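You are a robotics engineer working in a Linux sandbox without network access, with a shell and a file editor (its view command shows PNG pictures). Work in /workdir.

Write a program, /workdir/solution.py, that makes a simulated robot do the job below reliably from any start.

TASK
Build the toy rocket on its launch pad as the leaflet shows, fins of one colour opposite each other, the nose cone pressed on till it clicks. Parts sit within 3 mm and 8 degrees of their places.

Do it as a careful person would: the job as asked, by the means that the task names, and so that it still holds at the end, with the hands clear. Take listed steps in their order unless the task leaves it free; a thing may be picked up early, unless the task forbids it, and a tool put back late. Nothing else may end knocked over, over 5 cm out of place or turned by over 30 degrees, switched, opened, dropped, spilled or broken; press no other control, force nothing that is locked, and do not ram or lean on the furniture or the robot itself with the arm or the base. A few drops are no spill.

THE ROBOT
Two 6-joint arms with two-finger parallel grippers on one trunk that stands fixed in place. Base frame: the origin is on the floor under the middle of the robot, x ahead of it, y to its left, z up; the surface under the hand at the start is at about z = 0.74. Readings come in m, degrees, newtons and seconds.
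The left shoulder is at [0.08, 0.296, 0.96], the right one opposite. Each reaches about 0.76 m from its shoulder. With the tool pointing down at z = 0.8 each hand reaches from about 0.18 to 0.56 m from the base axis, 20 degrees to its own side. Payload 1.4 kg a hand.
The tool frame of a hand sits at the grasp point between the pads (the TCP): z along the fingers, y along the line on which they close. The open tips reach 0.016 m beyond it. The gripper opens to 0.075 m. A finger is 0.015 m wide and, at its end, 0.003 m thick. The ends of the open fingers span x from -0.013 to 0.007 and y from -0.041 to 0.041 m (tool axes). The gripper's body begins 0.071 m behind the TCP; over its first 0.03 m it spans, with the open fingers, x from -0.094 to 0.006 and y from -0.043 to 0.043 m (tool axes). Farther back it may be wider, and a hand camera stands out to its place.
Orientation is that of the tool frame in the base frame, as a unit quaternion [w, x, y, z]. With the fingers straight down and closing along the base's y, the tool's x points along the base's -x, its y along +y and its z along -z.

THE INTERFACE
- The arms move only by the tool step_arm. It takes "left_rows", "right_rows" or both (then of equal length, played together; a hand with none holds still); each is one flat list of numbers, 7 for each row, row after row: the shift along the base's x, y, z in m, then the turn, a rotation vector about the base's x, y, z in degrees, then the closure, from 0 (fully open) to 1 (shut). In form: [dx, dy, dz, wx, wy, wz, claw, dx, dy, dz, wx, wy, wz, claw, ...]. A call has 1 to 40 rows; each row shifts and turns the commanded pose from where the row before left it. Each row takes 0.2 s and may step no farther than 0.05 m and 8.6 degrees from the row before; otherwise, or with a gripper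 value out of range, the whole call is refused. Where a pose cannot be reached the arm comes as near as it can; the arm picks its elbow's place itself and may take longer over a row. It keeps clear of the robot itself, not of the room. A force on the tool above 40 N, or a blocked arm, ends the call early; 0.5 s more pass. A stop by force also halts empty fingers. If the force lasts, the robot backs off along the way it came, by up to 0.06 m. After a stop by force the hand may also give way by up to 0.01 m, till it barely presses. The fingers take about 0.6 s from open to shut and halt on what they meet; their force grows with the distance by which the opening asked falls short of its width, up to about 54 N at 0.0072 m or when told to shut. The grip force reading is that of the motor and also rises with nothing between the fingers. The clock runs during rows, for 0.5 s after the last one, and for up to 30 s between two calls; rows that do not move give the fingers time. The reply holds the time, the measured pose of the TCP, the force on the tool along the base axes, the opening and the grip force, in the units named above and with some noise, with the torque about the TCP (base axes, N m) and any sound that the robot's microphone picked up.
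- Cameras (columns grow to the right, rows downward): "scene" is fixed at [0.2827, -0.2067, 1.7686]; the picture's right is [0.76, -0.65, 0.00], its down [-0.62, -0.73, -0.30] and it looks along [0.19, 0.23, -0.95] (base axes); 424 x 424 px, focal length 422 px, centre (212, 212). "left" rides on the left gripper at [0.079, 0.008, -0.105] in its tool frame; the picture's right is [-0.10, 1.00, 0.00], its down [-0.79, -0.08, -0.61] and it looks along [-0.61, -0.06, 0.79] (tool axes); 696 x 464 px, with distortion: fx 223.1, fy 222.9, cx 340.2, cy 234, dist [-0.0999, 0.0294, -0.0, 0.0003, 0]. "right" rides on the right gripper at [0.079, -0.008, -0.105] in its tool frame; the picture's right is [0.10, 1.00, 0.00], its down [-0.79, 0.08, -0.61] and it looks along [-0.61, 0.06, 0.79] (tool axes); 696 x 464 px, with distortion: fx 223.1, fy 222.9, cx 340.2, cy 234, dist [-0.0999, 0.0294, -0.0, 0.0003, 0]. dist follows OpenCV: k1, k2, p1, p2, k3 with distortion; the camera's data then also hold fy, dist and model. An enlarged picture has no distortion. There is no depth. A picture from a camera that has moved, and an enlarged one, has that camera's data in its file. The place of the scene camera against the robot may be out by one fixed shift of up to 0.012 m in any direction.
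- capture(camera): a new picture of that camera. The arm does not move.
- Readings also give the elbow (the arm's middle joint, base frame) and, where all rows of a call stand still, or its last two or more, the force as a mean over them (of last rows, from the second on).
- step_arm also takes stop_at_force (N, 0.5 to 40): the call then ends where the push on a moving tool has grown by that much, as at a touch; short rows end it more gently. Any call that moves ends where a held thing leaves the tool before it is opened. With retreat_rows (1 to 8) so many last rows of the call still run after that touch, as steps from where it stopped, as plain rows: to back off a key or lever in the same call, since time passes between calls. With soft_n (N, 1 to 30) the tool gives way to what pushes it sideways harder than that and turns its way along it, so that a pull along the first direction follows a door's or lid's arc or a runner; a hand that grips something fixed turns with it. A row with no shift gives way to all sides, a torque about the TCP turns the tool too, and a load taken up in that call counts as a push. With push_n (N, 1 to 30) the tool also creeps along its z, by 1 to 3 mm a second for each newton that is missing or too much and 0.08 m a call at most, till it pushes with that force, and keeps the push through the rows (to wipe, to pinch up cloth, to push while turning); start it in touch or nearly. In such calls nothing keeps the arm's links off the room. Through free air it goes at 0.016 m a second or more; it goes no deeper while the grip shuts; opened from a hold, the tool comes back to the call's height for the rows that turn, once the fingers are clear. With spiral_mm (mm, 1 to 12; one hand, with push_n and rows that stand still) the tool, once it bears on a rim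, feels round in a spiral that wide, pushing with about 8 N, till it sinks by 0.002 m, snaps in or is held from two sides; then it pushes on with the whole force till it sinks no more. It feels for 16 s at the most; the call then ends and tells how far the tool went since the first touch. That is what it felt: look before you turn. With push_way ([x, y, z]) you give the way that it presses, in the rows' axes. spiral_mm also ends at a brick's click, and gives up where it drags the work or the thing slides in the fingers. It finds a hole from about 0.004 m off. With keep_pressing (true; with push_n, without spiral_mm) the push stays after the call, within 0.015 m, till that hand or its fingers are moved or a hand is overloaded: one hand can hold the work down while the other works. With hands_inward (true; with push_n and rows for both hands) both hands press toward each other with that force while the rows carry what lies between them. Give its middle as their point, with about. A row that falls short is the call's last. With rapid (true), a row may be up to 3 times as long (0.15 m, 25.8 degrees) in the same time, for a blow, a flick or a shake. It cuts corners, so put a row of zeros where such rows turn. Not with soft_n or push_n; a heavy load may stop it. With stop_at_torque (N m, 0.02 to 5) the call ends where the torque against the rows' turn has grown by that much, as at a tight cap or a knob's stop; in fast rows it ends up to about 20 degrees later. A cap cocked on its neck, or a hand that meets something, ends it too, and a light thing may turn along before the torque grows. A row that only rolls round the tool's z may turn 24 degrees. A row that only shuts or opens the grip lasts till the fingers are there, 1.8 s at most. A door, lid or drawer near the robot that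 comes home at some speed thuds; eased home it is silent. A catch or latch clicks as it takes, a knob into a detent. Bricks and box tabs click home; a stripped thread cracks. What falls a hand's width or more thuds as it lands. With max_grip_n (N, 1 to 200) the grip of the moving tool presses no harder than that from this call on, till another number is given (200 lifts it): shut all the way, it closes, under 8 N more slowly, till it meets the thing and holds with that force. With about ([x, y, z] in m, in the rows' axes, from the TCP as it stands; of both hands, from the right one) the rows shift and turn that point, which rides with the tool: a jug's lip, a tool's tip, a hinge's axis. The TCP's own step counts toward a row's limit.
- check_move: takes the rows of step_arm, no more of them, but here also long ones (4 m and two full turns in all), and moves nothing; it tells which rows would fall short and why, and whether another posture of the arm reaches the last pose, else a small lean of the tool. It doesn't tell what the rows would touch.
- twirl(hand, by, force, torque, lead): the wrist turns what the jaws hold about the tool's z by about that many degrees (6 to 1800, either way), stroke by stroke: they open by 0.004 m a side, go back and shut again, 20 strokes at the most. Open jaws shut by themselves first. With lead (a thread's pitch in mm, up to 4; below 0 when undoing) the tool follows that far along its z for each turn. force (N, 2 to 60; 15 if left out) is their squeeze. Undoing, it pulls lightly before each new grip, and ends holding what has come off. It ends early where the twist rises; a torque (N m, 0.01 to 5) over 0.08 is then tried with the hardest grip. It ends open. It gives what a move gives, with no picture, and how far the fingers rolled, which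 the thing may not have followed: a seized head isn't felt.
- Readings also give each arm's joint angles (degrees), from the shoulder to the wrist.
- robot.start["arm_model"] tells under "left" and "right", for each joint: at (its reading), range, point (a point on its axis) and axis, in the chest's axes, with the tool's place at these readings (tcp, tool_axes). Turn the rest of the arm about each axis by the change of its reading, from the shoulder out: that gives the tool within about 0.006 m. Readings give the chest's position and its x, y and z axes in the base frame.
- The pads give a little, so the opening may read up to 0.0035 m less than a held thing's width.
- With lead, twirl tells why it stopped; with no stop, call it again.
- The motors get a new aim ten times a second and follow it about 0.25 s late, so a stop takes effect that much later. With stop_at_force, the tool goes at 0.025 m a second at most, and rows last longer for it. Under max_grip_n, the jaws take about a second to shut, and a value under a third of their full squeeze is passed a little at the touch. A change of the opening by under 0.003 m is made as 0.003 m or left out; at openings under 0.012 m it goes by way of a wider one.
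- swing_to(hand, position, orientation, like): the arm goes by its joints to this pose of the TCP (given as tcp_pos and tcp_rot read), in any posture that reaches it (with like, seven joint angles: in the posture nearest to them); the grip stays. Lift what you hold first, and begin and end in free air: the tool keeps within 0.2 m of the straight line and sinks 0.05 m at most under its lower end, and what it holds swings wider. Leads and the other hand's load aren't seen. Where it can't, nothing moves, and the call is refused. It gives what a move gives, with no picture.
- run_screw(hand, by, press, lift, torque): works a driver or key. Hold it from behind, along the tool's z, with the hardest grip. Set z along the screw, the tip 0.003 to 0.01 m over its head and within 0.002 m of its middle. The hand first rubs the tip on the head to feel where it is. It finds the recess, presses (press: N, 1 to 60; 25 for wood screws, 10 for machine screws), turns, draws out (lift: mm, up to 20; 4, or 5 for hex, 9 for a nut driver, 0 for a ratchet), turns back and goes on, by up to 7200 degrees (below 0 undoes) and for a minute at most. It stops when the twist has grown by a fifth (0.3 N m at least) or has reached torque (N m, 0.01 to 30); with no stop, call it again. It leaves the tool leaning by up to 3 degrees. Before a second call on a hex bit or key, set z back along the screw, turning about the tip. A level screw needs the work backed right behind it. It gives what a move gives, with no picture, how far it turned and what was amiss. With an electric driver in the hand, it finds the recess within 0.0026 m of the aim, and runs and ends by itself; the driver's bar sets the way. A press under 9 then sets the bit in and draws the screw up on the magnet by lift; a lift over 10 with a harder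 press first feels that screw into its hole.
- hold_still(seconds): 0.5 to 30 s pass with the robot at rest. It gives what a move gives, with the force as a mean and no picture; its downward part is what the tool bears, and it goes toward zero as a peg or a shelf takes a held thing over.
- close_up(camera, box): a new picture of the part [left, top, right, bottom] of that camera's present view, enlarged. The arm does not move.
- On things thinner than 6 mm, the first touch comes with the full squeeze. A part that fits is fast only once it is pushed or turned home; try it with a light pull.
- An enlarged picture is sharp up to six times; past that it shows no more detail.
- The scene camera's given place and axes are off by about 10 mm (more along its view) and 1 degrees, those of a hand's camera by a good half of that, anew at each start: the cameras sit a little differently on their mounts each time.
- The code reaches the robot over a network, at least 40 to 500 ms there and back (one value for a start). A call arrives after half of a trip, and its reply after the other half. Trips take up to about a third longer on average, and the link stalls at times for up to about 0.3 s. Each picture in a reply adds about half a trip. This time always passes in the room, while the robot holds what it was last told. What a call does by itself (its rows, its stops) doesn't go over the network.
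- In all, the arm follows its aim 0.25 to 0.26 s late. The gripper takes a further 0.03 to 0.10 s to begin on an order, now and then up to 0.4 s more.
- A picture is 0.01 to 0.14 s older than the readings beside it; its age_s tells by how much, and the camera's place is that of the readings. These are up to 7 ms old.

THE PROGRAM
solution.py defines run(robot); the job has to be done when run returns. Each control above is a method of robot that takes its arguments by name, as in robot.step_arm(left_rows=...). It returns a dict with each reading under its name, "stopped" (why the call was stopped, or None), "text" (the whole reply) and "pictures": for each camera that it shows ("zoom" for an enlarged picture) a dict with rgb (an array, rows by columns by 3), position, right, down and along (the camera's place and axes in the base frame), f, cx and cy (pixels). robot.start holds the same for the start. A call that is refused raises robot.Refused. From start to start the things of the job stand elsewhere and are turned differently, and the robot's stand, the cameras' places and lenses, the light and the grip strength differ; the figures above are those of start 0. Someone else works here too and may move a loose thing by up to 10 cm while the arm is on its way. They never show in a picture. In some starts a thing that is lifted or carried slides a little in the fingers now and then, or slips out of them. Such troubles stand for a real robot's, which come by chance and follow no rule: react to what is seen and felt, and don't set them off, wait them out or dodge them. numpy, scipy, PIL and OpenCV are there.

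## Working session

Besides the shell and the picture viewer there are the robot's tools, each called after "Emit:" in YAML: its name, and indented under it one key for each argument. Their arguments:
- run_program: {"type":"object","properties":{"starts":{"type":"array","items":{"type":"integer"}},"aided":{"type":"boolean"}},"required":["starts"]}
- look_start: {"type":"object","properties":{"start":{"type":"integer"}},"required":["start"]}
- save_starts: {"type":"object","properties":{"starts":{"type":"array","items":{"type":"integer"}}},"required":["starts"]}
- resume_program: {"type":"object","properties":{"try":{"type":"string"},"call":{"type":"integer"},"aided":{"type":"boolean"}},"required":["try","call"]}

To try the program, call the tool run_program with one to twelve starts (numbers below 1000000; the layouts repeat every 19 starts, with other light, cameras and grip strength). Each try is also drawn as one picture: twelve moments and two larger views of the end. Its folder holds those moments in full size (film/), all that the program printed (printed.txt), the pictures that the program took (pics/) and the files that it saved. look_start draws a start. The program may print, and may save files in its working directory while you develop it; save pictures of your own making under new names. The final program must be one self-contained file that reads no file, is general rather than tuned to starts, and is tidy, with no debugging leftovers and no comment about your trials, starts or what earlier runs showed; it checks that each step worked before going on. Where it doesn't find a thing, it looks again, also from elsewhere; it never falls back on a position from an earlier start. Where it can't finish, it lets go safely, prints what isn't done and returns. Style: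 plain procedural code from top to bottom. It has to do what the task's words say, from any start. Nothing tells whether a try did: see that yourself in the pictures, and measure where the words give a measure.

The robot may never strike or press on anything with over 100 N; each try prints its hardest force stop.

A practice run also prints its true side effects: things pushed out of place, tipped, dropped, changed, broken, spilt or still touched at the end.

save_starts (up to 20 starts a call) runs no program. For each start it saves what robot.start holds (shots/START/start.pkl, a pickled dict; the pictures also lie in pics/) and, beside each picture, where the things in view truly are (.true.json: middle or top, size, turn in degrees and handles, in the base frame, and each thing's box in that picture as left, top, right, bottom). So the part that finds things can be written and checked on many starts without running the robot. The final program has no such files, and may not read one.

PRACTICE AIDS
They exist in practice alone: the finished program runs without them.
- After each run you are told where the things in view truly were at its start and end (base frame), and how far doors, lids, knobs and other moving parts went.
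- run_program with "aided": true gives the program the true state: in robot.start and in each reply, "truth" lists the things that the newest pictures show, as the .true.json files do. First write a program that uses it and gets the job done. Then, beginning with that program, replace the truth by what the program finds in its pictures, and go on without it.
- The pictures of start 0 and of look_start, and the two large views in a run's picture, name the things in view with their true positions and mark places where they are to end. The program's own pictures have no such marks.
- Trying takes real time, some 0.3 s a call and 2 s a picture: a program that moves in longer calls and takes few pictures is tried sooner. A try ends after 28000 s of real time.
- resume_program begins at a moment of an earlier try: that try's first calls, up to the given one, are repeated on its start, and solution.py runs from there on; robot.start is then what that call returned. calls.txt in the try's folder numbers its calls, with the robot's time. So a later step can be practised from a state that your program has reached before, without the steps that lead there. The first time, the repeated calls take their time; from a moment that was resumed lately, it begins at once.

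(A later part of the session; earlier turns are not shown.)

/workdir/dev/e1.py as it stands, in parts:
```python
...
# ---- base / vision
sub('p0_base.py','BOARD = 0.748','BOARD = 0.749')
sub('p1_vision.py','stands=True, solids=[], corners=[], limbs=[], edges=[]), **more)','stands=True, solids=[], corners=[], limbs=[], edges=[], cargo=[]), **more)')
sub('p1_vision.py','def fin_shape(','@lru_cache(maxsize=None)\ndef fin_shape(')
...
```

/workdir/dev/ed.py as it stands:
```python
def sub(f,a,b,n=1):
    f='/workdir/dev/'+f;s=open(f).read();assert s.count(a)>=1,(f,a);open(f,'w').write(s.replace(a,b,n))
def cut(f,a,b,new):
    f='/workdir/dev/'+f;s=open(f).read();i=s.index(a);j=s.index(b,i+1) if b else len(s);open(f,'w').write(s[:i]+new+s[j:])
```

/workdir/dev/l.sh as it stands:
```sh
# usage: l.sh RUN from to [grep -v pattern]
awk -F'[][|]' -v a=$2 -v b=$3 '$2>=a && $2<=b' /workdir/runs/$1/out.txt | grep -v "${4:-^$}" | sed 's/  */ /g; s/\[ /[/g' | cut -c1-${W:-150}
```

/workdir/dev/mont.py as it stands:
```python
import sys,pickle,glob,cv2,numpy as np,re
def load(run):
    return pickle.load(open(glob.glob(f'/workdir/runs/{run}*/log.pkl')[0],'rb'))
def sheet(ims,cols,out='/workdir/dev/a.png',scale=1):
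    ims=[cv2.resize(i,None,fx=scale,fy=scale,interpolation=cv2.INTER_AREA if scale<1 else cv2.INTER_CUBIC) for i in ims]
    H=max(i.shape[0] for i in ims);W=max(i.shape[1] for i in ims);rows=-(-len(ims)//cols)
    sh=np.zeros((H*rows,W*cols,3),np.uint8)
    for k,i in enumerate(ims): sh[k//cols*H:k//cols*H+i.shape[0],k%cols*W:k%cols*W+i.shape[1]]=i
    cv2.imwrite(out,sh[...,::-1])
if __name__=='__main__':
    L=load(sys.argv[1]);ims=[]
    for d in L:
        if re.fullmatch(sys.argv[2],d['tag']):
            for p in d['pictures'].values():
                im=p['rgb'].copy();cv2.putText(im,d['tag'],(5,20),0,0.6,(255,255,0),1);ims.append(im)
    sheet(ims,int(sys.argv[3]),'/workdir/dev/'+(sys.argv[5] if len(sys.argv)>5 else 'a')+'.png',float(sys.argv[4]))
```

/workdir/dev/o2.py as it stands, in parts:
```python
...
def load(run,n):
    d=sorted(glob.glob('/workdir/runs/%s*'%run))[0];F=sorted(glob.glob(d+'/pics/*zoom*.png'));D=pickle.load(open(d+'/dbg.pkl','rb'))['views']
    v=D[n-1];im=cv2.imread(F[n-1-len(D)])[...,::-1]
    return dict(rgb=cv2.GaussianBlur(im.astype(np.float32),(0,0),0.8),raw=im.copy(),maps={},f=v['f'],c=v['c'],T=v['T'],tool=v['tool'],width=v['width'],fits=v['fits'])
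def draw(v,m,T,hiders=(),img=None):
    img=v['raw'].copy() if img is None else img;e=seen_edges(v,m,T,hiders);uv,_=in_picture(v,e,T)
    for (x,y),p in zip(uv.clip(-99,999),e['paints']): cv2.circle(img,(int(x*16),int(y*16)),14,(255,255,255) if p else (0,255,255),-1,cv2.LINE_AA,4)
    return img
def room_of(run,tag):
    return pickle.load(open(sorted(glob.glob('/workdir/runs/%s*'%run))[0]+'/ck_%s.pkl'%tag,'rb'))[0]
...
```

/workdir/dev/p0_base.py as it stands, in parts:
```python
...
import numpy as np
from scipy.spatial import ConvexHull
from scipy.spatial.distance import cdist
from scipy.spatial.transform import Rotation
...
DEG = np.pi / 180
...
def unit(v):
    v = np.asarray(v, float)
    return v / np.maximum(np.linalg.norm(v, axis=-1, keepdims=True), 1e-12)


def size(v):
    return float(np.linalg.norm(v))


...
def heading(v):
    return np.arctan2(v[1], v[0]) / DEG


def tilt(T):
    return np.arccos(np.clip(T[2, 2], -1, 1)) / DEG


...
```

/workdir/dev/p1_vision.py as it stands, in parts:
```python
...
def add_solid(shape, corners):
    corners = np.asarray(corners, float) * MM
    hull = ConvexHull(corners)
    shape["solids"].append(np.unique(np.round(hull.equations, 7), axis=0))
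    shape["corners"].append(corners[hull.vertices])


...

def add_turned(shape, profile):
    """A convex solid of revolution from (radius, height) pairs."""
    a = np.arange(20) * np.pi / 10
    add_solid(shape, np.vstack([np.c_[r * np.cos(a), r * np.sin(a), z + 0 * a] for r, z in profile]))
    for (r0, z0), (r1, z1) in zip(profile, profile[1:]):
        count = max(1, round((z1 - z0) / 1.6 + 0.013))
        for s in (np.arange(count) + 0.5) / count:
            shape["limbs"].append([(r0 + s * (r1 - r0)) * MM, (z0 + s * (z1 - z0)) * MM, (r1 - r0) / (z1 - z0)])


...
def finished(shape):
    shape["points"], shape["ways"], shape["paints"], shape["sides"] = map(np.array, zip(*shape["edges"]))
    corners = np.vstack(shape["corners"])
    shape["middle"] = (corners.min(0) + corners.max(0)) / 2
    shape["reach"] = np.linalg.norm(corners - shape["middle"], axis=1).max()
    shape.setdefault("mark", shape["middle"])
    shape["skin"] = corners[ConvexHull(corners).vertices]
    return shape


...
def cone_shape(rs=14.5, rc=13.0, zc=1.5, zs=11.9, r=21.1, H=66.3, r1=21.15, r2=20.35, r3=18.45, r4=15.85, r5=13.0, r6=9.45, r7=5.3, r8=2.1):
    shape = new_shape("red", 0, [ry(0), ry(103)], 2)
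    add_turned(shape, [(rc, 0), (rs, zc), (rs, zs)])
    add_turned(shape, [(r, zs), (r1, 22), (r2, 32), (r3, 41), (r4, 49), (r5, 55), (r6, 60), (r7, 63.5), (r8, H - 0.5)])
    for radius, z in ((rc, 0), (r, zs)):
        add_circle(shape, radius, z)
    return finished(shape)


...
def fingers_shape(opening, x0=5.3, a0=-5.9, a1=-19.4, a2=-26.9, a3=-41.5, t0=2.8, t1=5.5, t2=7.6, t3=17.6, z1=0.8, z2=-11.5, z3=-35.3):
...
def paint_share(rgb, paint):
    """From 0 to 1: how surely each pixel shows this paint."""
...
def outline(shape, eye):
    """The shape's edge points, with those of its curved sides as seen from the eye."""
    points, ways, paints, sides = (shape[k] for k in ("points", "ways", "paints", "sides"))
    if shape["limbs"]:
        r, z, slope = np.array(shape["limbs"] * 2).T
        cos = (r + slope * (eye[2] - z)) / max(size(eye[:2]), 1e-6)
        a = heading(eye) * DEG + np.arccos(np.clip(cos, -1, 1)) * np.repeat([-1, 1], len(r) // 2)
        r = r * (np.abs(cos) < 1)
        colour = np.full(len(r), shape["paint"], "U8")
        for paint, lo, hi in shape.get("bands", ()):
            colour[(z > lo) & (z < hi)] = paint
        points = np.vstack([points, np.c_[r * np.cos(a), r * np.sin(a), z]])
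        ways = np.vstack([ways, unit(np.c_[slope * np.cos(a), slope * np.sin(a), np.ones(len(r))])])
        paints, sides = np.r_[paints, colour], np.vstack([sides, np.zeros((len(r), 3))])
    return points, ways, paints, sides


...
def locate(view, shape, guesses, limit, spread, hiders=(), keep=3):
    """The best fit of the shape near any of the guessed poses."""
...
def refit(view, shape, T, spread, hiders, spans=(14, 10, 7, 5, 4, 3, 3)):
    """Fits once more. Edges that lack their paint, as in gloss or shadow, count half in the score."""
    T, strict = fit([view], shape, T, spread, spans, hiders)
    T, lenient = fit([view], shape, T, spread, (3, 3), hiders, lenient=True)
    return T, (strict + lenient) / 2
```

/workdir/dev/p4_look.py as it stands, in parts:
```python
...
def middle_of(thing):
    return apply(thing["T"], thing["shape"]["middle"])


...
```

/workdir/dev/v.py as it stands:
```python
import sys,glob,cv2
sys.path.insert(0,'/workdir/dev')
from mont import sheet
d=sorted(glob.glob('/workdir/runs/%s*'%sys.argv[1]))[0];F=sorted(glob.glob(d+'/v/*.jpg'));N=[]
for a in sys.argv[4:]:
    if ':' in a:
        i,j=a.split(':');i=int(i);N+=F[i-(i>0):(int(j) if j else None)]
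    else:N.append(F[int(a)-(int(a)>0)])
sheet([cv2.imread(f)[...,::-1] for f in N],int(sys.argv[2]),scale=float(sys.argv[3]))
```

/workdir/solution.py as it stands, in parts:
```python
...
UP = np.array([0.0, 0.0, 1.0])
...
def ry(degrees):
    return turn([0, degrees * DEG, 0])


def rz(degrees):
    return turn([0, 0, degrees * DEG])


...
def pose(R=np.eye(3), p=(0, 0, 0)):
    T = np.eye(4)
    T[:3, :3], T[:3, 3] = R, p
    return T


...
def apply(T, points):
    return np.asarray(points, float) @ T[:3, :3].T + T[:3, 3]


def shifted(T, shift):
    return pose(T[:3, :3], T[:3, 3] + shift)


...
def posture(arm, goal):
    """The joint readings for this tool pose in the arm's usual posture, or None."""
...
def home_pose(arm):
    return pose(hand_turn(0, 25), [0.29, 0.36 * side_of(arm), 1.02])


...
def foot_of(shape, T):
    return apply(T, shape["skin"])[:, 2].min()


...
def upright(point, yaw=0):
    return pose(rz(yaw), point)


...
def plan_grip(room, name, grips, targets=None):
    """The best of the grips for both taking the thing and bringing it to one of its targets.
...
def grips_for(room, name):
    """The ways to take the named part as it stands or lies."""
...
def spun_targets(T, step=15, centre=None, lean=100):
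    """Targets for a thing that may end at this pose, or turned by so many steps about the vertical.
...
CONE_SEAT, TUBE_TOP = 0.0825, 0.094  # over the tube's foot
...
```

```bash
cd /workdir/dev && W=170 sh l.sh 021_start13 285 324 "search\|fingers" ; W=170 sh l.sh 021_start15 455 495 "search\|fingers\|err"; python3 v.py 021_start13 3 0.7 101 102 103 104 105 106 107 108 109
```

```text
[287|97] sight hub left [0.867] [0.746 -0.697 -0.528 -0.697 0.378 -0.599]
[288|98] sight hub right [0.904] [-0.086 -0.364 0.153 0.361 -0.18 0.114]
[288|98] part 0.867 [0.291 0.369 0.14 -0.493 0.105 0.241] [-10.3 -0.1 38.1]
[288|98] hover [-0.2 0.4 3.9 0.3 -4.1 0.5] lands 1.12
[290|98] trim 2 left 0.104
[291|98] felt [0. 1.6 0. -0.7 0. -0. ] [-1.7, -2.3, 0.2]
[293|99] sight hub left [0.842] [-0.061 0.071 -0.201 -0.391 0.12 -0.1 ]
[294|100] sight hub right [0.903] [0.041 0.052 0.312 0.524 -0.2 -0.173]
[294|100] part 0.826 [-0.117 -0.115 -0.089 0.194 0.019 -0.093] [-10.1 -0.1 38.1]
[294|100] DOWN second blue fin 0 [0.2 0.3 -7.1 -0.1 -5. -0.1] [-0.7, -1.0, -0.5]
[295|100] slide 0.015 [0.6 0.2 -4.5 -0.1 -0.7 -0. ] [2.3, 1.7, -1.0]
[296|100] slide 0.027 [0.23 0.08 0.74 -0.15 -0.22 -0.01] [0.3, -1.0, 1.3]
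[297|100] slide 0.038 [0.03 -0.1 1.18 -0.13 -0.23 0.01] [0.7, 0.8, 1.2]
[298|100] slide 0.0482 [-0. -0.3 2.8 -0.2 -0.2 0. ] [-0.6, -0.9, 4.3]
[302|101] sight hub left [0.923] [0.05 0.477 0.048 -0.494 0.296 0.062]
[302|101] proud second blue fin 0.736 [1.2 0.4 0.6 0.2 -0.9 0.3]
[302|101] CHECKPOINT 8 302
[302|101] plan tube 0.00509 left [0.445 -0.099 -0.89 ] [0. 0. 78.]
[302|101] travel right [0.29 -0.36 1.02] routes [13.8] 9.4
[304|101] travel left [0.451 0.22 0.881] routes [25.4] 20
[306|102] sight tube left [0.934] [0.2 2.1 1.3 0.2 -0.2 -0. ]
[308|103] sight tube left [0.921] [-0.304 -0.009 0.282 0.001 0.007 -0. ]
[310|103] at grip tube [-0.845 0.298 0.094]
[312|103] width 40.8 of 42.4 27
[314|104] sight tube left [0.903] [-0.151 -0.156 0.744 -0.078 -0.04 0.002]
[314|104] target tube 0.0075
[314|104] travel left [0.382 0.049 0.921] routes [4.1 7.1 11.6] 11.3
[316|104] look from right 1.33
[316|104] travel right [0.328 -0.059 0.949] routes [26.3] 20
[318|105] sight hub right [0.634 0.573 0.797 0.623 0.609 0.323] [-5.5 -8.9 0.7 0.8 -0.5 13.9]
[319|106] sight hub left [0.879] [0.8 -4.4 -0.6 -1. 0.4 -0.5]
[319|106] part 0.254 [-3.5 3. -2.1 1.2 2. 0. ] [42.5 0. 66.8]
[322|107] sight tube left [0.17] [2.2 7.5 -0.7 -1.7 1.3 -0.2]
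[322|107] sight tube left [0.16] [5.9 8.4 -4.4 0.4 -0.3 -0.1]
[322|107] sight tube left [0.234] [8.1 -17.5 1.9 -1.2 -0.6 -0.2]
[322|107] sight tube left [0.164] [1.9 9.4 -4.8 -0.7 0.2 0.3]
[322|107] sight tube left [0.233] [-14.6 14.4 -12.4 0.8 0.7 0.1]
[322|107] sight tube left [0.148] [-2.5 17. -7.2 2.7 0.8 -1.4]
[322|107] sight tube left [0.278] [1. 6.6 -17.2 1.7 0.5 1.2]
[324|108] sight tube left [0.165] [-1. 10.4 0.3 0.4 3.6 -0.1]
[324|108] sight tube left [0.167] [6.2 10.5 -3.8 1.6 -0.9 -0.2]
[324|108] sight tube left [0.189] [14.1 1.3 0.1 -1. 0.2 -0.3]
[324|108] sight tube left [0.169] [2. 9. -4.5 -0.7 0.5 0.3]
[324|108] sight tube left [0.224] [-14.5 14.2 -12.2 0.9 0.8 0.1]
[324|108] sight tube left [0.149] [0.7 11.3 -9.2 0.4 0.9 0.2]
[324|108] sight tube left [0.253] [-0.1 7.3 -15.5 1.5 0.2 1.3]
[456|156] sight hub left [0.899] [0.02 -1.093 -0.272 -0.95 -0.958 -0.072]
[457|157] sight hub right [0.747 0.442 0.645 0.679 0.519 0.463] [0. 1. 0.4 1.3 0.7 0.9]
[457|157] part 0.71 [-0.375 -0.158 0.461 0.272 -0.109 0.008] [45.3 -0.3 62.7]
[457|157] DOWN tube 0 [0. -0.4 -6.5 -0. 6.7 -0.2] [0.0, -0.3, 0.0]
[458|157] slide 0.007 [-0.4 0.8 -1.9 0.2 0.2 0. ] [-2.5, -2.0, -0.7]
[459|157] slide 0.019 [-1.4 0.2 3.9 -0. 0.5 -0.1] [0.2, -0.5, 5.6]
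[463|158] sight hub left [0.906] [-0.2 -0.5 0.1 -1.5 -0.8 -0.6]
[463|158] proud tube 0.756 [0.407 0.618 -0.136 0.795 0.486 -0.027]
[463|158] CHECKPOINT 9 463
[463|158] plan cone 3.61 left [0.607 0.363 -0.707] [-3.3 0.1 29.2]
[463|158] travel right [0.29 -0.36 1.02] routes [8.9 8.9 8.9 12.3] 9.46
[465|158] travel left [0.359 0.242 0.829] routes [29.2] 20
[467|159] sight cone left [0.622] [0.1 2.4 -4.1 0.4 -1.3 1.4]
[474|160] sight cone left [0.359] [7. 3.4 -0.8 0.4 0.1 -1.6]
[474|160] TROUBLE the cone is not where it was
[479|160] travel left [0.29 0.36 1.02] routes [40.1] 20
[480|160] travel left [0.27 0.17 1.03] routes [86.3] 20
[485|164] travel left [0.29 0.36 1.02] routes [84.8] 20
[486|164] left [-0.7 0.2 1. -2.2 -0.5 1.3] [0.706 -0.018 -0.741] [-0.174 0.11 -0.052] slack [-0.7 -1. -0.6 -1.6 -0.9 -0.6 0.5 0.9 1.1 0.6 0.8 0.4]
[486|164] right [0.7 1. -0.1 -3.2 0.9 -0.1] [1.8 -0.4 -1.3] [0.587 -0.731 0.451] slack [-0.3 -0.9 -1.5 -1.1 -0.7 -0.8 0.4 1.5 0.6 0.9 0.7 0.8]
[486|164] floor 44.4 far 0.47553927 cpu 171
[486|164] look from right 0
[486|164] travel right [0.333 -0.014 0.932] routes [44.3] 20
[488|165] sight hub right [0.857] [-0.3 0.7 0.5 -0.3 -0.4 -1.6]
[488|165] quarters [0.564 0.212 0.534 0.212]
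[488|165] plan cone 3.62 left [0.607 0.363 -0.707] [-3.3 0.1 29.2]
[488|165] travel right [0.29 -0.36 1.02] routes [43.] 20
[490|165] travel left [0.359 0.243 0.829] routes [38.1] 20
[492|166] sight cone left [0.584] [1.4 0.2 -4.9 0.3 -0.3 -0.4]
[494|167] sight cone left [0.323] [6.6 4. -0.8 0.6 -0.1 -2. ]
[494|167] TROUBLE the cone is not where it was
```

View /workdir/dev/a.png

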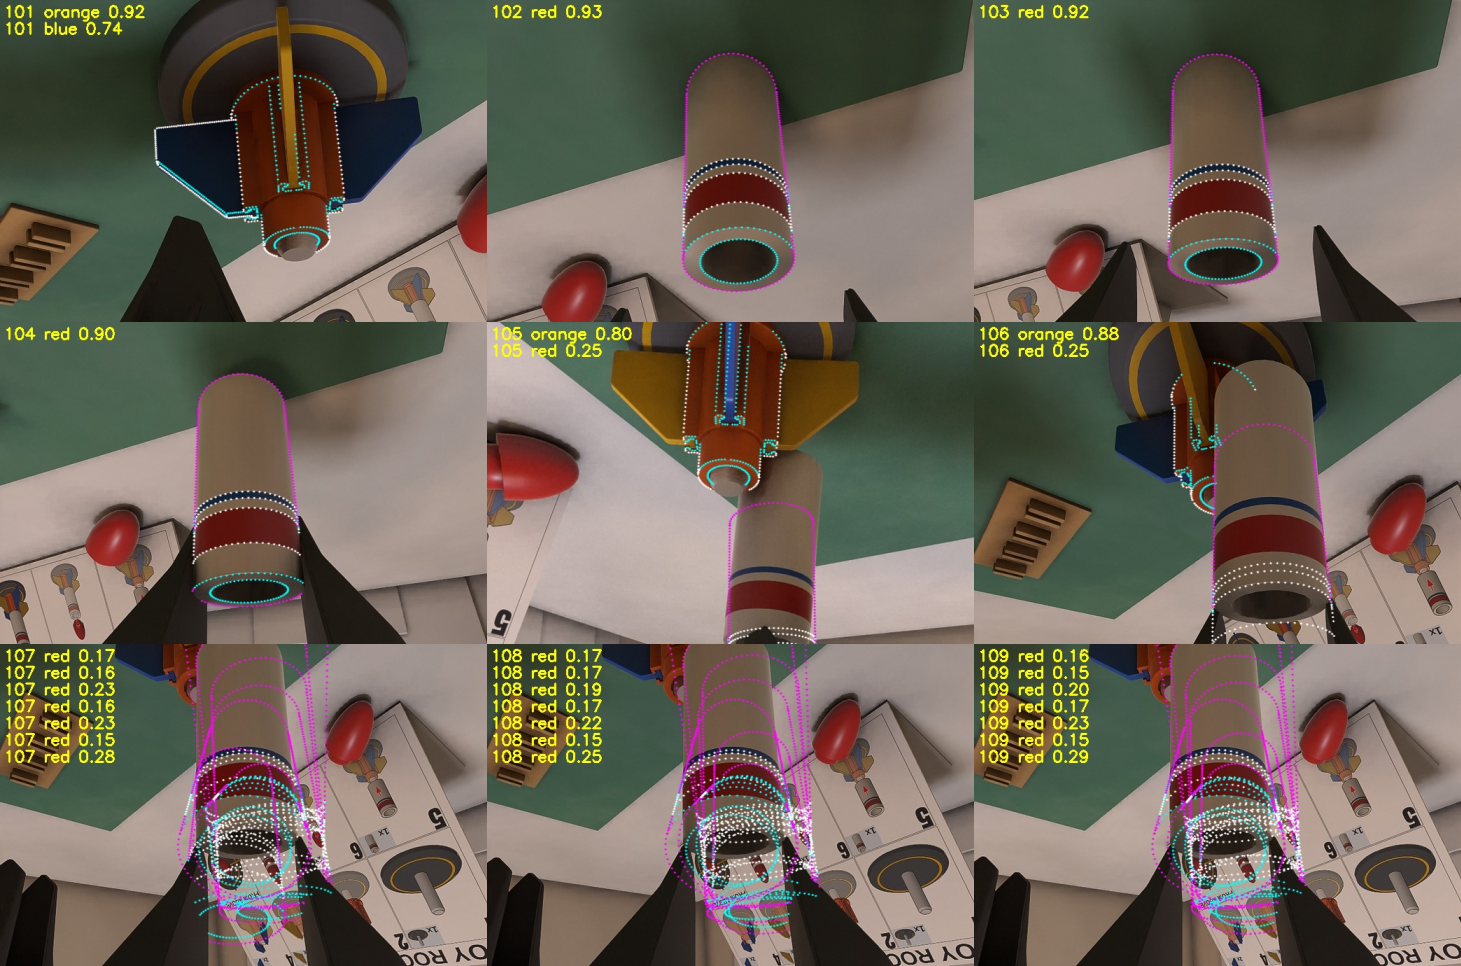

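```bash
cd /workdir/dev && python3 v.py 021_start15 3 0.7 159 160 162 163 166 167; W=170 sh l.sh 021_start15 465 495 "fingers\|travel" | grep "cone"; W=170 sh l.sh 021_start16 415 460 "fingers\|travel" | grep "cone"
```

```text
[467|159] sight cone left [0.622] [0.1 2.4 -4.1 0.4 -1.3 1.4]
[474|160] sight cone left [0.359] [7. 3.4 -0.8 0.4 0.1 -1.6]
[474|160] TROUBLE the cone is not where it was
[485|164] search cone left [0.381 0.255 0.769] 0.834 [0.404 0.269 0.776] 102 0.75
[486|164] cone [0.376 0.253 0.77 ] err [0.185 0.797 0.757] tilt 102 103 yaw 21.9 -149 n 1
[488|165] plan cone 3.62 left [0.607 0.363 -0.707] [-3.3 0.1 29.2]
[492|166] sight cone left [0.584] [1.4 0.2 -4.9 0.3 -0.3 -0.4]
[494|167] sight cone left [0.323] [6.6 4. -0.8 0.6 -0.1 -2. ]
[494|167] TROUBLE the cone is not where it was
[423|137] plan cone 5.12 left [0.042 -0.566 -0.824] [-8.6 4.3 29.7]
[427|138] sight cone left [0.473] [5.6 1.4 -2.4 -4. 1.8 -1.5]
[427|138] TROUBLE the cone is not where it was
[437|142] search cone left [0.405 0.211 0.773] 0.855 [0.39 0.186 0.78 ] 103 0.753
[438|142] cone [0.406 0.214 0.773] err [-8.3 3.5 3.9] tilt 103 103 yaw -149 61 n 1
[440|143] plan cone 5 left [0.042 -0.566 -0.824] [-8.6 4.3 29.7]
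[444|144] sight cone left [0.744] [4.8 -0.8 -1.4 -0.3 -0. -0.6]
[447|145] sight cone left [0.755] [-0.503 0.254 0.573 -0.067 0.052 0.053]
[449|145] at grip cone [-0.97 -0.145 0.262]
[453|146] sight cone left [0.772] [-0.7 -0.4 -1.9 0.8 -1.1 -2.5]
[453|146] target cone 1.38
```

View /workdir/dev/a.png

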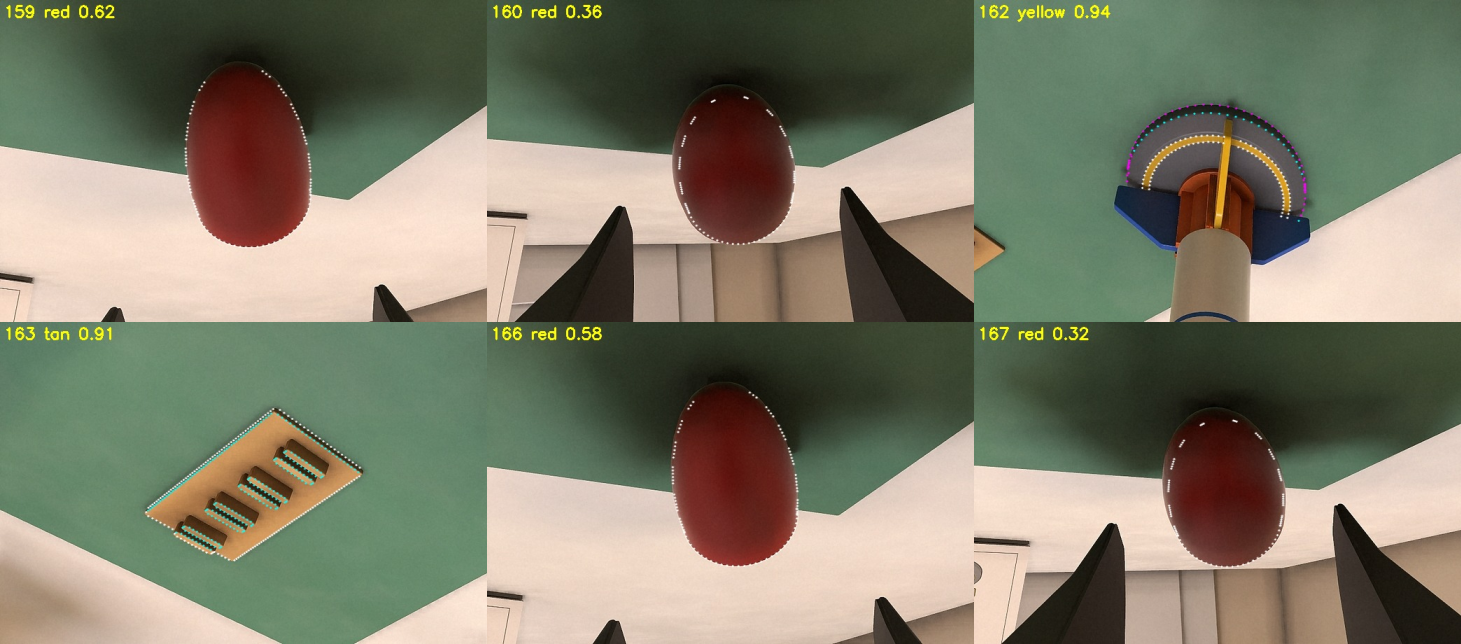

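```bash
cd /workdir/dev && W=260 sh l.sh 021_start9 795 930 "search\|fingers\|travel\|err\|slack\|sight" | head -50;  W=420 sh l.sh 021_start9 1150 1200 "search\|fingers\|err\|slack" | head -20; W=420 sh l.sh 021_start3 1685 1692 | head
```

```text
[802|258] at grip tube [0.295 0.483 -0.352]
[804|258] width 42.1 of 42.4 27.3
[806|259] target tube 0.102
[808|259] look from left 1.47
[811|261] part 0.572 [1.2 1.2 -0.8 -0.6 0.5 -0. ] [32. -0.5 68.9]
[811|261] first seen [15.6 -1.4 11.4 0.2 5. 1. ]
[818|263] part 0.706 [-0.1 -0.3 1.6 1. -1. 0. ] [31.4 -0.6 67.4]
[818|263] hover [1.7 -0.1 3.6 0.1 7.5 -1.6] lands 2.66
[818|263] trim 0 left 0.103
[819|263] felt [0. 1.5 -0.2 -0.9 0. 0. ] [-0.5, -0.6, 0.7]
[822|265] part 0.733 [-0.02 -0.056 0.109 0.069 -0.108 -0.003] [31.4 -0.7 67.3]
[822|265] DOWN tube 0 [-0. 0.1 -6.1 0.2 7.2 -0.3] [-0.7, -1.7, -0.9]
[823|265] slide 0.007 [-1.3 -0.5 0.5 0.3 -0.1 -0. ] [-3.1, -2.4, -1.4]
[824|265] slide 0.019 [-0. -0.6 4. 0.1 -0.1 0. ] [0.4, 0.7, 7.6]
[828|266] proud tube 0.613 [0. -0. 2.7 0.8 0.6 -0. ]
[828|266] plan tube 0 left [0.404 -0.275 -0.872] [0. 0. 78.]
[840|268] at grip tube [-0.3 -0.684 0.948]
[842|268] width 40.7 of 43.2 57.6
[843|268] bear 8 [0.0, 1.6, 9.0] [0. 0.192 0.076 0.047 0. -0.07 ]
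[844|268] bear 16 [0.8, 0.4, 18.7] [0. 0.186 0.043 0.361 -0.029 -0.095]
[845|268] bear 24 [0.8, -0.3, 24.3] [0. 0.489 0.397 0.112 0. -0.116]
[849|268] look from right 0
[851|269] proud tube 0.753 [-0.826 0.159 -0.43 -0.756 0.46 0.075]
[851|269] CHECKPOINT 9 851
[851|269] plan cone 7.92 left [-0.114 0.174 -0.978] [-3.9 0.8 26.9]
[851|269] free place cone [0.015 0.38 0.21 ]
[851|269] plan cone 0.267 left [0. -0. -1.] [-3.8 0.8 26.1]
[858|271] at grip cone [0.68 0.144 -0.017]
[860|271] width 41.9 of 41.6 26.1
[862|272] free place cone [0.015 0.38 0.21 ]
[862|272] target cone 0.497
[866|273] put down [1.5 -0.3 -1.5 0. -0.2 -0.2]
[870|274] plan cone 54.2 left [-0.241 0.405 -0.882] [-9.8 -1.3 28.4]
[870|274] free place cone [0.015 0.38 0.21 ]
[870|274] plan cone 0.281 left [0. -0. -1.] [-3.8 0.7 26.1]
[876|276] at grip cone [0.256 0.208 -0.902]
[878|276] width 41.6 of 41.6 28.2
[880|277] free place cone [0.015 0.38 0.21 ]
[880|277] target cone 0.145
[884|278] put down [0.387 -0.394 -1.176 0.044 -0.023 -0.156]
[888|279] plan cone 57.9 left [-0.371 0.052 -0.927] [-3.9 0.8 27.6]
[888|279] free place cone [0.015 0.38 0.21 ]
[888|279] plan cone 0.269 left [0. -0. -1.] [-3.8 0.8 26.1]
[895|281] at grip cone [0.39 -0.306 0.125]
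[897|281] width 41.7 of 41.6 28.6
[899|282] free place cone [0.015 0.38 0.21 ]
[899|282] target cone 0.235
[903|283] put down [0.1 0. -1.5 0. -0.1 -0.1]
[907|284] plan cone 54.2 left [-0.242 0.405 -0.882] [-9.8 -1.2 28.4]
[907|284] free place cone [0.015 0.38 0.21 ]
[1151|355] sight cone left [0.866] [0.048 -0.6 -0.584 -0.018 0.076 -0.151]
[1152|355] at grip cone [-0.293 -0.583 -0.243]
[1154|355] width 41.3 of 41.6 27.4
[1156|356] sight cone left [0.819] [0.432 0.262 -0.157 -0.141 -0.044 -0.499]
[1156|356] target cone 5.61
[1156|356] travel left [0.394 0.078 0.954] routes [-7.4 -4.1 -0.4 -7.4 8.6 20. ] 16
[1159|356] look from right 0
[1159|356] travel right [0.323 0.048 1.012] routes [27.3] 20
[1161|357] sight tube right [0.857] [-0.205 -0.156 0.361 -0.583 0.441 0.005]
[1162|358] sight tube left [0.709] [0.478 1.037 0.182 0.602 -0.683 -0.004]
[1162|358] part 0.781 [0.6 -2.8 1.5 1.1 0.5 -0. ] [25.2 0.1 6.6]
[1162|358] first seen [1.6 -3.6 18.5 -0.8 1.9 -0. ]
[1162|358] TROUBLE a place is out of the left arm's reach
[1165|359] sight cone left [0.835] [-1.5 2.7 -0.3 -0.8 -0.8 0. ]
[1168|359] travel left [0.29 0.36 1.02] routes [23.] 18
[1169|359] travel right [0.29 -0.36 1.02] routes [83.9] 20
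[1170|359] travel left [0.27 0.17 1.03] routes [80.6] 20
[1174|362] travel left [0.27 0.36 1.02] routes [66.5] 20
[1177|364] floor 47.8 far 0.5 cpu 342
[1177|364] look from right 0.667
[1685|514] sight hub left [0.781 0.339 0.595 0.499 0.534 0.489] [-0.1 2.1 0.3 -0.2 -0. -1. ]
[1686|515] sight hub right [0.87] [0.659 -0.802 -0.311 0.074 -0.113 0.528]
[1686|515] part 0.745 [0.669 0.375 -0.648 -0.304 0.228 -0.116] [-3.1 0.7 37.7]
[1686|515] DOWN second blue fin 0 [-1.6 -0.3 -0.8 -0.3 -4.3 0.2] [-1.3, -1.5, 2.6]
[1687|515] TROUBLE the second blue fin won't go onto the hub
[1687|515] free place second blue fin [0.012 0.37 0.19 ]
[1687|515] target second blue fin 0.0431
[1687|515] travel right [0.37 0.188 0.8 ] routes [-56.8 -66. -67. -56.9 -60.2 -67.4] -45.4
[1688|515] >> step_arm {} None ['right hand out of reach, approached as far as the arm can: row 4 (row 4: the arm would meet the other arm; short by 0.023 m and 4.0 degrees)']
[1688|515] TROUBLE the right arm was at the end of its reach
```

```bash
cd /workdir/dev && W=420 sh l.sh 021_start9 1177 1211 "search\|fingers\|err\|slack" | head -14; W=420 sh l.sh 021_start3 1689 1692 | head -4; cat o5.py; python3 - <<'E'
from o2 import *
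r=room_of('021_start9',9)
for n,t in r['things'].items(): print(n,middle_of(t),tilt(t['T']),heading(t['T'][:3,2]))
print(r['far'],r['board'],r['floor'])
E
```

```text
[1177|364] floor 47.8 far 0.5 cpu 342
[1177|364] look from right 0.667
[1177|364] travel right [0.349 0.035 0.945] routes [41.7] 20
[1179|365] sight hub right [0.785 0.481 0.56 0.587 0.543 0.53 ] [3.2 -5. 5.6 -0.4 -0.6 -2.7]
[1179|365] quarters [0.42 0.182 0.39 0.182]
[1179|365] target cone 6.86
[1179|365] travel left [0.391 0.073 0.953] routes [-50.6 -50.6 -50.6 -50.6 -59.6 -61.6] -27.4
[1180|365] >> step_arm {} None ['left hand out of reach, approached as far as the arm can: row 22 (row 22: the arm would meet the other arm; short by 0.011 m and 2.0 degrees)']
[1180|365] TROUBLE the left arm was at the end of its reach
[1183|366] sight cone left [0.887] [0.677 1.09 -0. 0.348 0.154 -0.103]
[1186|366] travel left [0.29 0.36 1.02] routes [-8.6 -8.6 -8.6 -8.6 -8.6 -7.7] -7.87
[1187|366] travel right [0.29 -0.36 1.02] routes [81.7] 20
[1188|366] travel left [0.27 0.17 1.03] routes [75.9] 20
[1192|369] travel left [0.29 0.36 1.02] routes [81.5] 20
[1690|515] >> step_arm {} None ['left hand out of reach, approached as far as the arm can: row 1 (row 1: the arm would meet the other arm; short by 0.01 m and 1.0 degrees)']
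[1690|515] TROUBLE the left arm was at the end of its reach
[1692|515] >> step_arm {} None ['left hand out of reach, approached as far as the arm can: row 1 (row 1: the arm would meet the other arm; short by 0.012 m and 1.0 degrees)']
[1692|515] TROUBLE the left arm was at the end of its reach
import sys,pickle,json,glob,time
sys.path.insert(0,'/workdir');import solution as S
from solution import *
LOG=[]
S.note=lambda *a:None
class R:pass
def room_for(s):
    r=R();r.start=pickle.load(open('/workdir/shots/%d/start.pkl'%s,'rb'));room=new_room(r);room['floor']=0.749
    L={}
    for f in glob.glob('/workdir/shots/%d/pics/*.true.json'%s):
        x=json.load(open(f))
        for t in x if isinstance(x,list) else x['things']:L[t['name']]=t
    for n,tn in NAMES.items():
        t=L[tn];sh=room['things'][n]['shape'];yaw=(wrapped(t['yaw']+90,180) if n=='holder' else t['yaw'])
        T=pose(rz(yaw+90*(t['tilt']>45))@ry(t['tilt'] if t['tilt']>45 else 0));room['things'][n]['T']=shifted(T,t['centre']-apply(T,sh['middle']))
    b=L['green project board'];room['board']=(apply(pose(rz(b['yaw']),b['centre']),block((-.33,.33),(-.15,.15),(0,)))[[0,1,3,2],:2]).astype(np.float32)
    room['far']=0.02+max(room['board'][:,0].max(),*(apply(t["T"], t["shape"]["skin"])[:, 0].max() for t in loose_things(room)))
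    carry_along(room)
    for a in room['arms']:a['q']=posture(a,home_pose(a))
    return room
def f(p):return '%4.1f%s'%(p[0],p[1]['side'][0] if p[1] else '-')
def fix(room,n,base,place):
    room['things'][n]['seat']=(base,place);fasten(room,n)
def P(room,n,t=None):return plan_grip(room,n,grips_for(room,n),t)
if __name__=='__main__':
  for s in map(int,sys.argv[1:] or range(19)):
    room=room_for(s);th=room['things'];out=[];right=room['arms'][1];t0=time.time()
    site=free_place(room,'pad',0.056,(0.39,0.04));out.append('%2d site %s'%(s,site[:2].round(2)))
    out.append('pad'+f(P(room,'pad',spun_targets(upright(site)))))
    th['pad']['T']=upright(site)
    p=P(room,'hub',spun_targets(upright(site+POST_TOP*UP,slot_way(room)),90,lean=40));out.append('hub'+f(p)+('S' if p[1] and p[2][2,3]>0.05 else ''))
    fix(room,'hub','pad',upright(PAD_TOP*UP,slot_way(room)))
    out.append('turn'+f(plan_turn(room,179,room['arms']))+f(plan_turn(room,90,room['arms'])))
    mouth=th['hub']['T']@upright(RAIL_TOP*UP)@pose(p=[0.01645,0,0]);o='fins'
    for k,n in enumerate(FINS):
        p=P(room,n);o+=f(p);fix(room,n,'hub',upright(FLANGE_TOP*UP,90*k)@pose(p=[SLOT_RADIUS,0,0]))
        if p[1] and k==0:w=max(strain(room,right,mouth@pose(ry(a),[x,0,z])@p[2],0.022,rocket_parts(room)) for a,x,z in((-4,.008,.018),(0,0,-.046)))
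    out.append(o+' ins %.1f'%w)
    if tilt(th['tube']['T'])>45:
        out.append('STAND'+f(P(room,'tube',handy_targets(room,'tube'))));th['tube']['T']=upright(free_place(room,'tube',0.04,(0.37,0.2)))
    out.append('tube'+f(P(room,'tube',spun_targets(upright(apply(th['hub']['T'],SPIGOT_TOP*UP)),10,lean=40))))
    fix(room,'tube','hub',upright(TUBE_SEAT*UP));c=middle_of(th['cone']);o='cone %s'%c[:2].round(2);T0=th['cone']['T']
    for yaw in range(0,360,60):
        T=pose(rz(yaw)@ry(103));th['cone']['T']=shifted(T,c-apply(T,th['cone']['shape']['middle']))
        p=P(room,'cone',spun_targets(upright(apply(th['tube']['T'],(TUBE_TOP-0.005)*UP))));o+=f(p)
        if p[0]>4:o+='(%s)'%f(P(room,'cone',handy_targets(room,'cone'))).strip()
    out.append(o);fix(room,'cone','tube',upright(CONE_SEAT*UP))
    out.append('press'+f(P(room,'cone')))
    print(' '.join(out),'%.0fs'%(time.time()-t0),flush=True)
pad [0.39 0.08 0.79] 0.48701241416711666 32.09203933161652
hub [0.4  0.07 0.8 ] 0.5745206671194101 -95.48196278864836
holder [ 0.35 -0.09  0.75] 1.0991804248320542 18.746009817346042
tube [0.4  0.07 0.86] 0.5745206671194101 -95.48196278864836
cone [0.38 0.24 0.77] 103.19326484667886 -56.803014619346605
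first yellow fin [0.37 0.1  0.79] 0.5745206671194101 -95.48196278864836
second yellow fin [0.42 0.05 0.79] 0.5745206671194101 -95.48196278864836
first blue fin [0.42 0.1  0.79] 0.5745206671194101 -95.48196278864836
second blue fin [0.37 0.05 0.79] 0.5745206671194101 -95.48196278864836
0.5 [[ 0.19 -0.24]
 [ 0.48 -0.24]
 [ 0.48  0.42]
 [ 0.19  0.42]] 0.7470098001057034
```

```bash
cd /workdir/dev && cat > o6.py <<'E'
import sys,pickle,time
sys.path.insert(0,'/workdir');import solution as S
from solution import *
S.note=lambda *a:None
room=pickle.load(open('/workdir/runs/021_start9/ck_9.pkl','rb'))[0];th=room['things'];sh=th['cone']['shape']
for a in room['arms']:a['q']=posture(a,home_pose(a))
tg=spun_targets(upright(apply(th['tube']['T'],(TUBE_TOP-0.005)*UP)))
for c in ((0.38,0.21),(0.38,0.26),(0.33,0.26),(0.3,0.2),(0.37,-0.2)):
  o=''
  for yaw in range(0,360,30):
    T=pose(rz(yaw)@ry(103));th['cone']['T']=shifted(T,np.r_[c,room['floor']]-[*apply(T,sh['middle'])[:2],foot_of(sh,T)])
    t0=time.time();p=plan_grip(room,'cone',grips_for(room,'cone'),tg);o+=' %d:%.1f%s'%(yaw,p[0],p[1]['side'][0] if p[1] else '')
  print(c,o,'%.1fs'%(time.time()-t0),flush=True)
E
python3 o6.py
```

```text
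(0.38, 0.21)  0:9.0l 30:5.9l 60:3.8l 90:2.9l 120:4.0l 150:4.4l 180:4.4l 210:4.0l 240:6.1r 270:32.4r 300:54.8l 330:29.1l 1.2s
(0.38, 0.26)  0:9.3l 30:5.9l 60:3.8l 90:2.9l 120:4.0l 150:4.4l 180:4.4l 210:4.2l 240:4.0l 270:6.4l 300:3.8l 330:5.9l 1.0s
(0.33, 0.26)  0:3.8l 30:2.9l 60:2.9l 90:2.9l 120:4.4l 150:8.5l 180:11.3l 210:4.9r 240:2.9l 270:5.9l 300:5.9l 330:3.0l 1.1s
(0.3, 0.2)  0:3.5l 30:2.9l 60:2.9l 90:2.9l 120:7.4l 150:11.2l 180:33.7r 210:8.2l 240:3.0l 270:4.2r 300:11.3l 330:9.5l 1.4s
(0.37, -0.2)  0:6.5r 30:6.6r 60:4.4r 90:2.9r 120:3.2r 150:5.0l 180:10.5r 210:8.3r 240:6.2r 270:2.3r 300:2.8r 330:6.2r 1.3s
```

```bash
cd /workdir/dev && cp p1_vision.py old/p1_vision_021.py && cp p6_grip.py old/p6_021.py && cp p8_job.py old/p8_021.py && python3 - <<'E'
from ed import *
sub('p0_base.py','from scipy.spatial import ConvexHull\n','from scipy.interpolate import PchipInterpolator\nfrom scipy.spatial import ConvexHull\n')
sub('p1_vision.py','''def add_turned(shape, profile):
    """A convex solid of revolution from (radius, height) pairs."""
    a = np.arange(20) * np.pi / 10
    add_solid(shape, np.vstack([np.c_[r * np.cos(a), r * np.sin(a), z + 0 * a] for r, z in profile]))
''','''def add_turned(shape, profile, smooth=False):
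    """A convex solid of revolution from (radius, height) pairs."""
    a = np.arange(20) * np.pi / 10
    add_solid(shape, np.vstack([np.c_[r * np.cos(a), r * np.sin(a), z + 0 * a] for r, z in profile]))
    if smooth:
        r, z = np.transpose(profile)
        heights = np.arange(z[0], z[-1], 0.05)
        profile = np.c_[PchipInterpolator(z, r)(heights), heights]
''')
sub('p1_vision.py','(r8, H - 0.5)])','(r8, H - 0.5)], True)')
cut('p1_vision.py','    if shape["limbs"]:','    return points, ways, paints, sides','''    if len(shape["limbs"]):
        r, z, slope = np.tile(shape["limbs"].T, 2)
        cos = (r + slope * (eye[2] - z)) / max(size(eye[:2]), 1e-6)
        a = heading(eye) * DEG + np.arccos(np.clip(cos, -1, 1)) * np.repeat([-1, 1], len(r) // 2)
        limb = np.c_[r * np.cos(a), r * np.sin(a), z]
        run = np.cumsum(np.linalg.norm(np.diff(limb, axis=0, prepend=0), axis=1)) // 0.0014
        keep = (np.abs(cos) < 1) & (np.diff(run, prepend=0) > 0)
        colour = np.full(len(r), shape["paint"], "U8")
        for paint, lo, hi in shape.get("bands", ()):
            colour[(z > lo) & (z < hi)] = paint
        points = np.vstack([points, limb[keep]])
        ways = np.vstack([ways, unit(np.cross(np.c_[np.cos(a), np.sin(a), -slope], limb - eye))[keep]])
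        paints, sides = np.r_[paints, colour[keep]], np.vstack([sides, 0 * limb[keep]])
''')
sub('p1_vision.py','''    corners = np.vstack(shape["corners"])
''','''    shape["limbs"], corners = np.array(shape["limbs"]), np.vstack(shape["corners"])
''')
E
cat > o7.py <<'E'
from o2 import *
import time
ims=[];sh=cone_shape()
for run,n,m in (('021_start15',159,159),('021_start15',160,159),('021_start15',166,166),('021_start15',167,166),('021_start16',138,138),('021_start16',144,144)):
    v=load(run,n);T0=load(run,m)['fits'][0][3];hid=[(fingers_shape(round(v['width'],3)),v['tool'])]
    t0=time.time();T,s=locate(v,sh,[T0],0.012,(0.012,3),hid);T,s=refit(v,sh,T,(0.012,3),hid);print(n,s,(apply(T,sh['middle'])*1e3).round(1),tilt(T),heading(T[:3,2]),foot_of(sh,T),time.time()-t0);ims.append(draw(v,sh,T,hid))
sheet(ims,3,scale=0.7)
E
python3 o7.py; ls
```

```text
159 0.41024629338419794 [381.4 256.7 762.4] 103.17167013143215 -149.22235813366208 0.7426256806785954 0.0928032398223877
160 0.24694684048243443 [384.1 258.8 763.5] 103.92612513541587 -145.50804527927366 0.7437039283940392 0.08612442016601562
166 0.5035038149133522 [378.9 253.5 764.6] 100.20227778669289 -148.2092980273687 0.7447102038533111 0.08003091812133789
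167 0.20794356360979693 [378.4 257.6 764.3] 102.16619279001893 -147.70252750833157 0.7445988449958822 0.08187603950500488
138 0.5193311779353172 [412.6 215.  766.4] 108.99489626884886 59.278477566330224 0.7463223915237228 0.1039893627166748
144 0.7594072004772578 [410.7 213.5 771.3] 103.55980079326268 60.60640448778026 0.7516471600039019 0.09780168533325195
a.png
b.png
b.sh
build.py
bundle.py
c.png
cal.py
cal2.py
cal3.py
cams.pkl
col.py
dbg.py
e1.py
e2.py
e3.py
e4.py
e5.py
ed.py
f1.py
f2.py
f3.py
fits.pkl
g1.py
g2.py
geo.py
k1.py
kin.py
l.sh
l1.py
l2.py
lab.py
maprows.pkl
mont.py
o1.py
o2.py
o3.py
o4.py
o5.py
o5a.txt
o5b.txt
o6.py
o7.py
ok.npy
old
p0_base.py
p1_vision.py
p2_arm.py
p3_room.py
p4_look.py
p5_survey.py
p6_grip.py
p7_fit.py
p8_job.py
plot.py
q1.py
q2.py
q3.py
reach.py
s.sh
sheet.py
sheet0.png
sheet1.png
t1.py
truths.txt
tv.py
v.py
vis.py
x1.py
x2.py
x3.py
x4.py
x5.py
x6.py
x7.py
x8.py
x_map.py
z.py
```

View /workdir/dev/a.png

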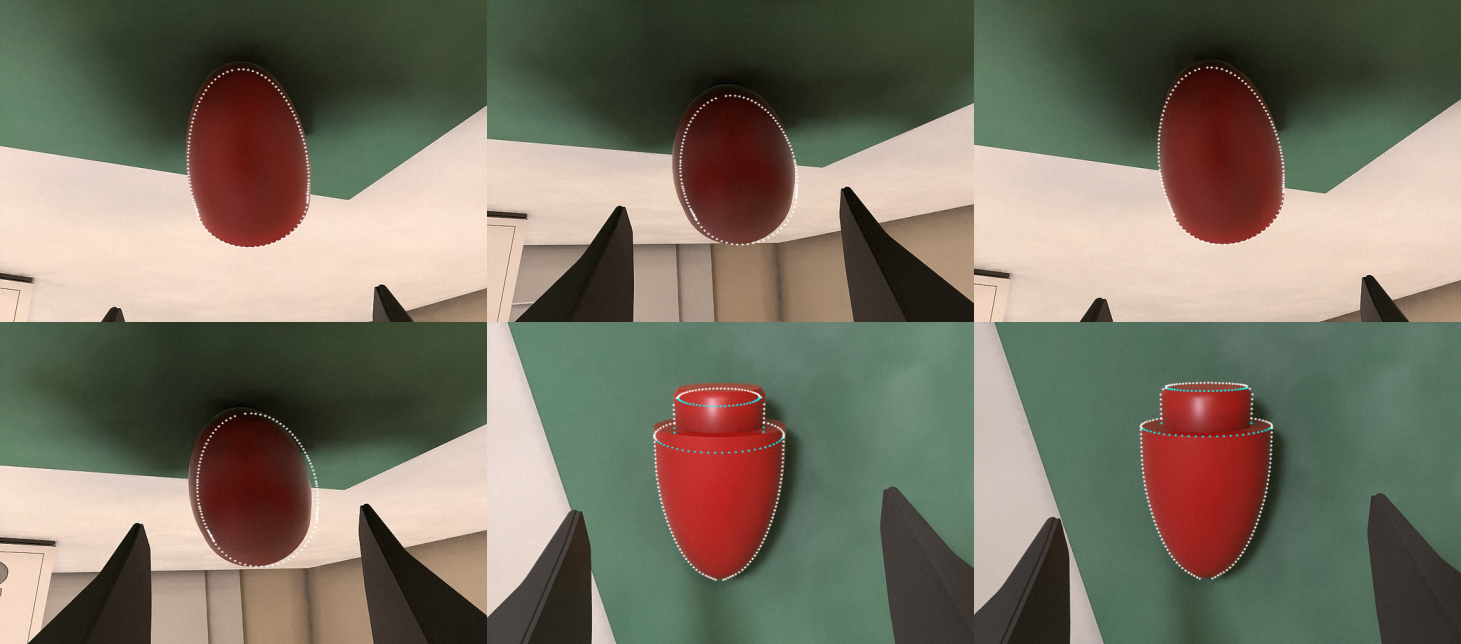

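```bash
cd /workdir/dev && python3 - <<'E'
from o2 import *
ims=[]
for run,n in (('021_start15',160),('021_start15',159)):
    v=load(run,n);p=paint_share(v['rgb'],'red');c=(slice(60,400),slice(200,520))
    ims+=[np.clip(v['raw'][c]*1.8,0,255).astype(np.uint8),np.repeat((p[c]*255).astype(np.uint8)[...,None],3,2)]
    if n==160:
        print(v['rgb'][200,255:300:3].round());print(cv2.cvtColor(v['rgb'],cv2.COLOR_RGB2HSV)[200,255:300:3].round(2).T)
sheet(ims,4,scale=1.1)
E
```

```text
[[46. 54. 38.]
 [47. 56. 39.]
 [47. 56. 39.]
 [47. 56. 40.]
 [75. 63. 51.]
 [88. 60. 50.]
 [86. 55. 48.]
 [79. 46. 40.]
 [80. 43. 37.]
 [78. 40. 34.]
 [76. 36. 29.]
 [76. 34. 28.]
 [74. 30. 25.]
 [75. 29. 23.]
 [76. 30. 24.]]
[[91.27 89.73 91.3  93.08 29.02 14.46 11.31  9.25  7.79  8.88  8.53  8.02  6.45  6.95  6.28]
 [ 0.29  0.31  0.3   0.28  0.32  0.43  0.44  0.5   0.53  0.57  0.62  0.64  0.67  0.69  0.68]
 [53.95 55.65 56.07 55.91 75.32 88.19 86.04 79.45 79.66 77.75 76.45 75.7  74.01 74.96 76.34]]
```

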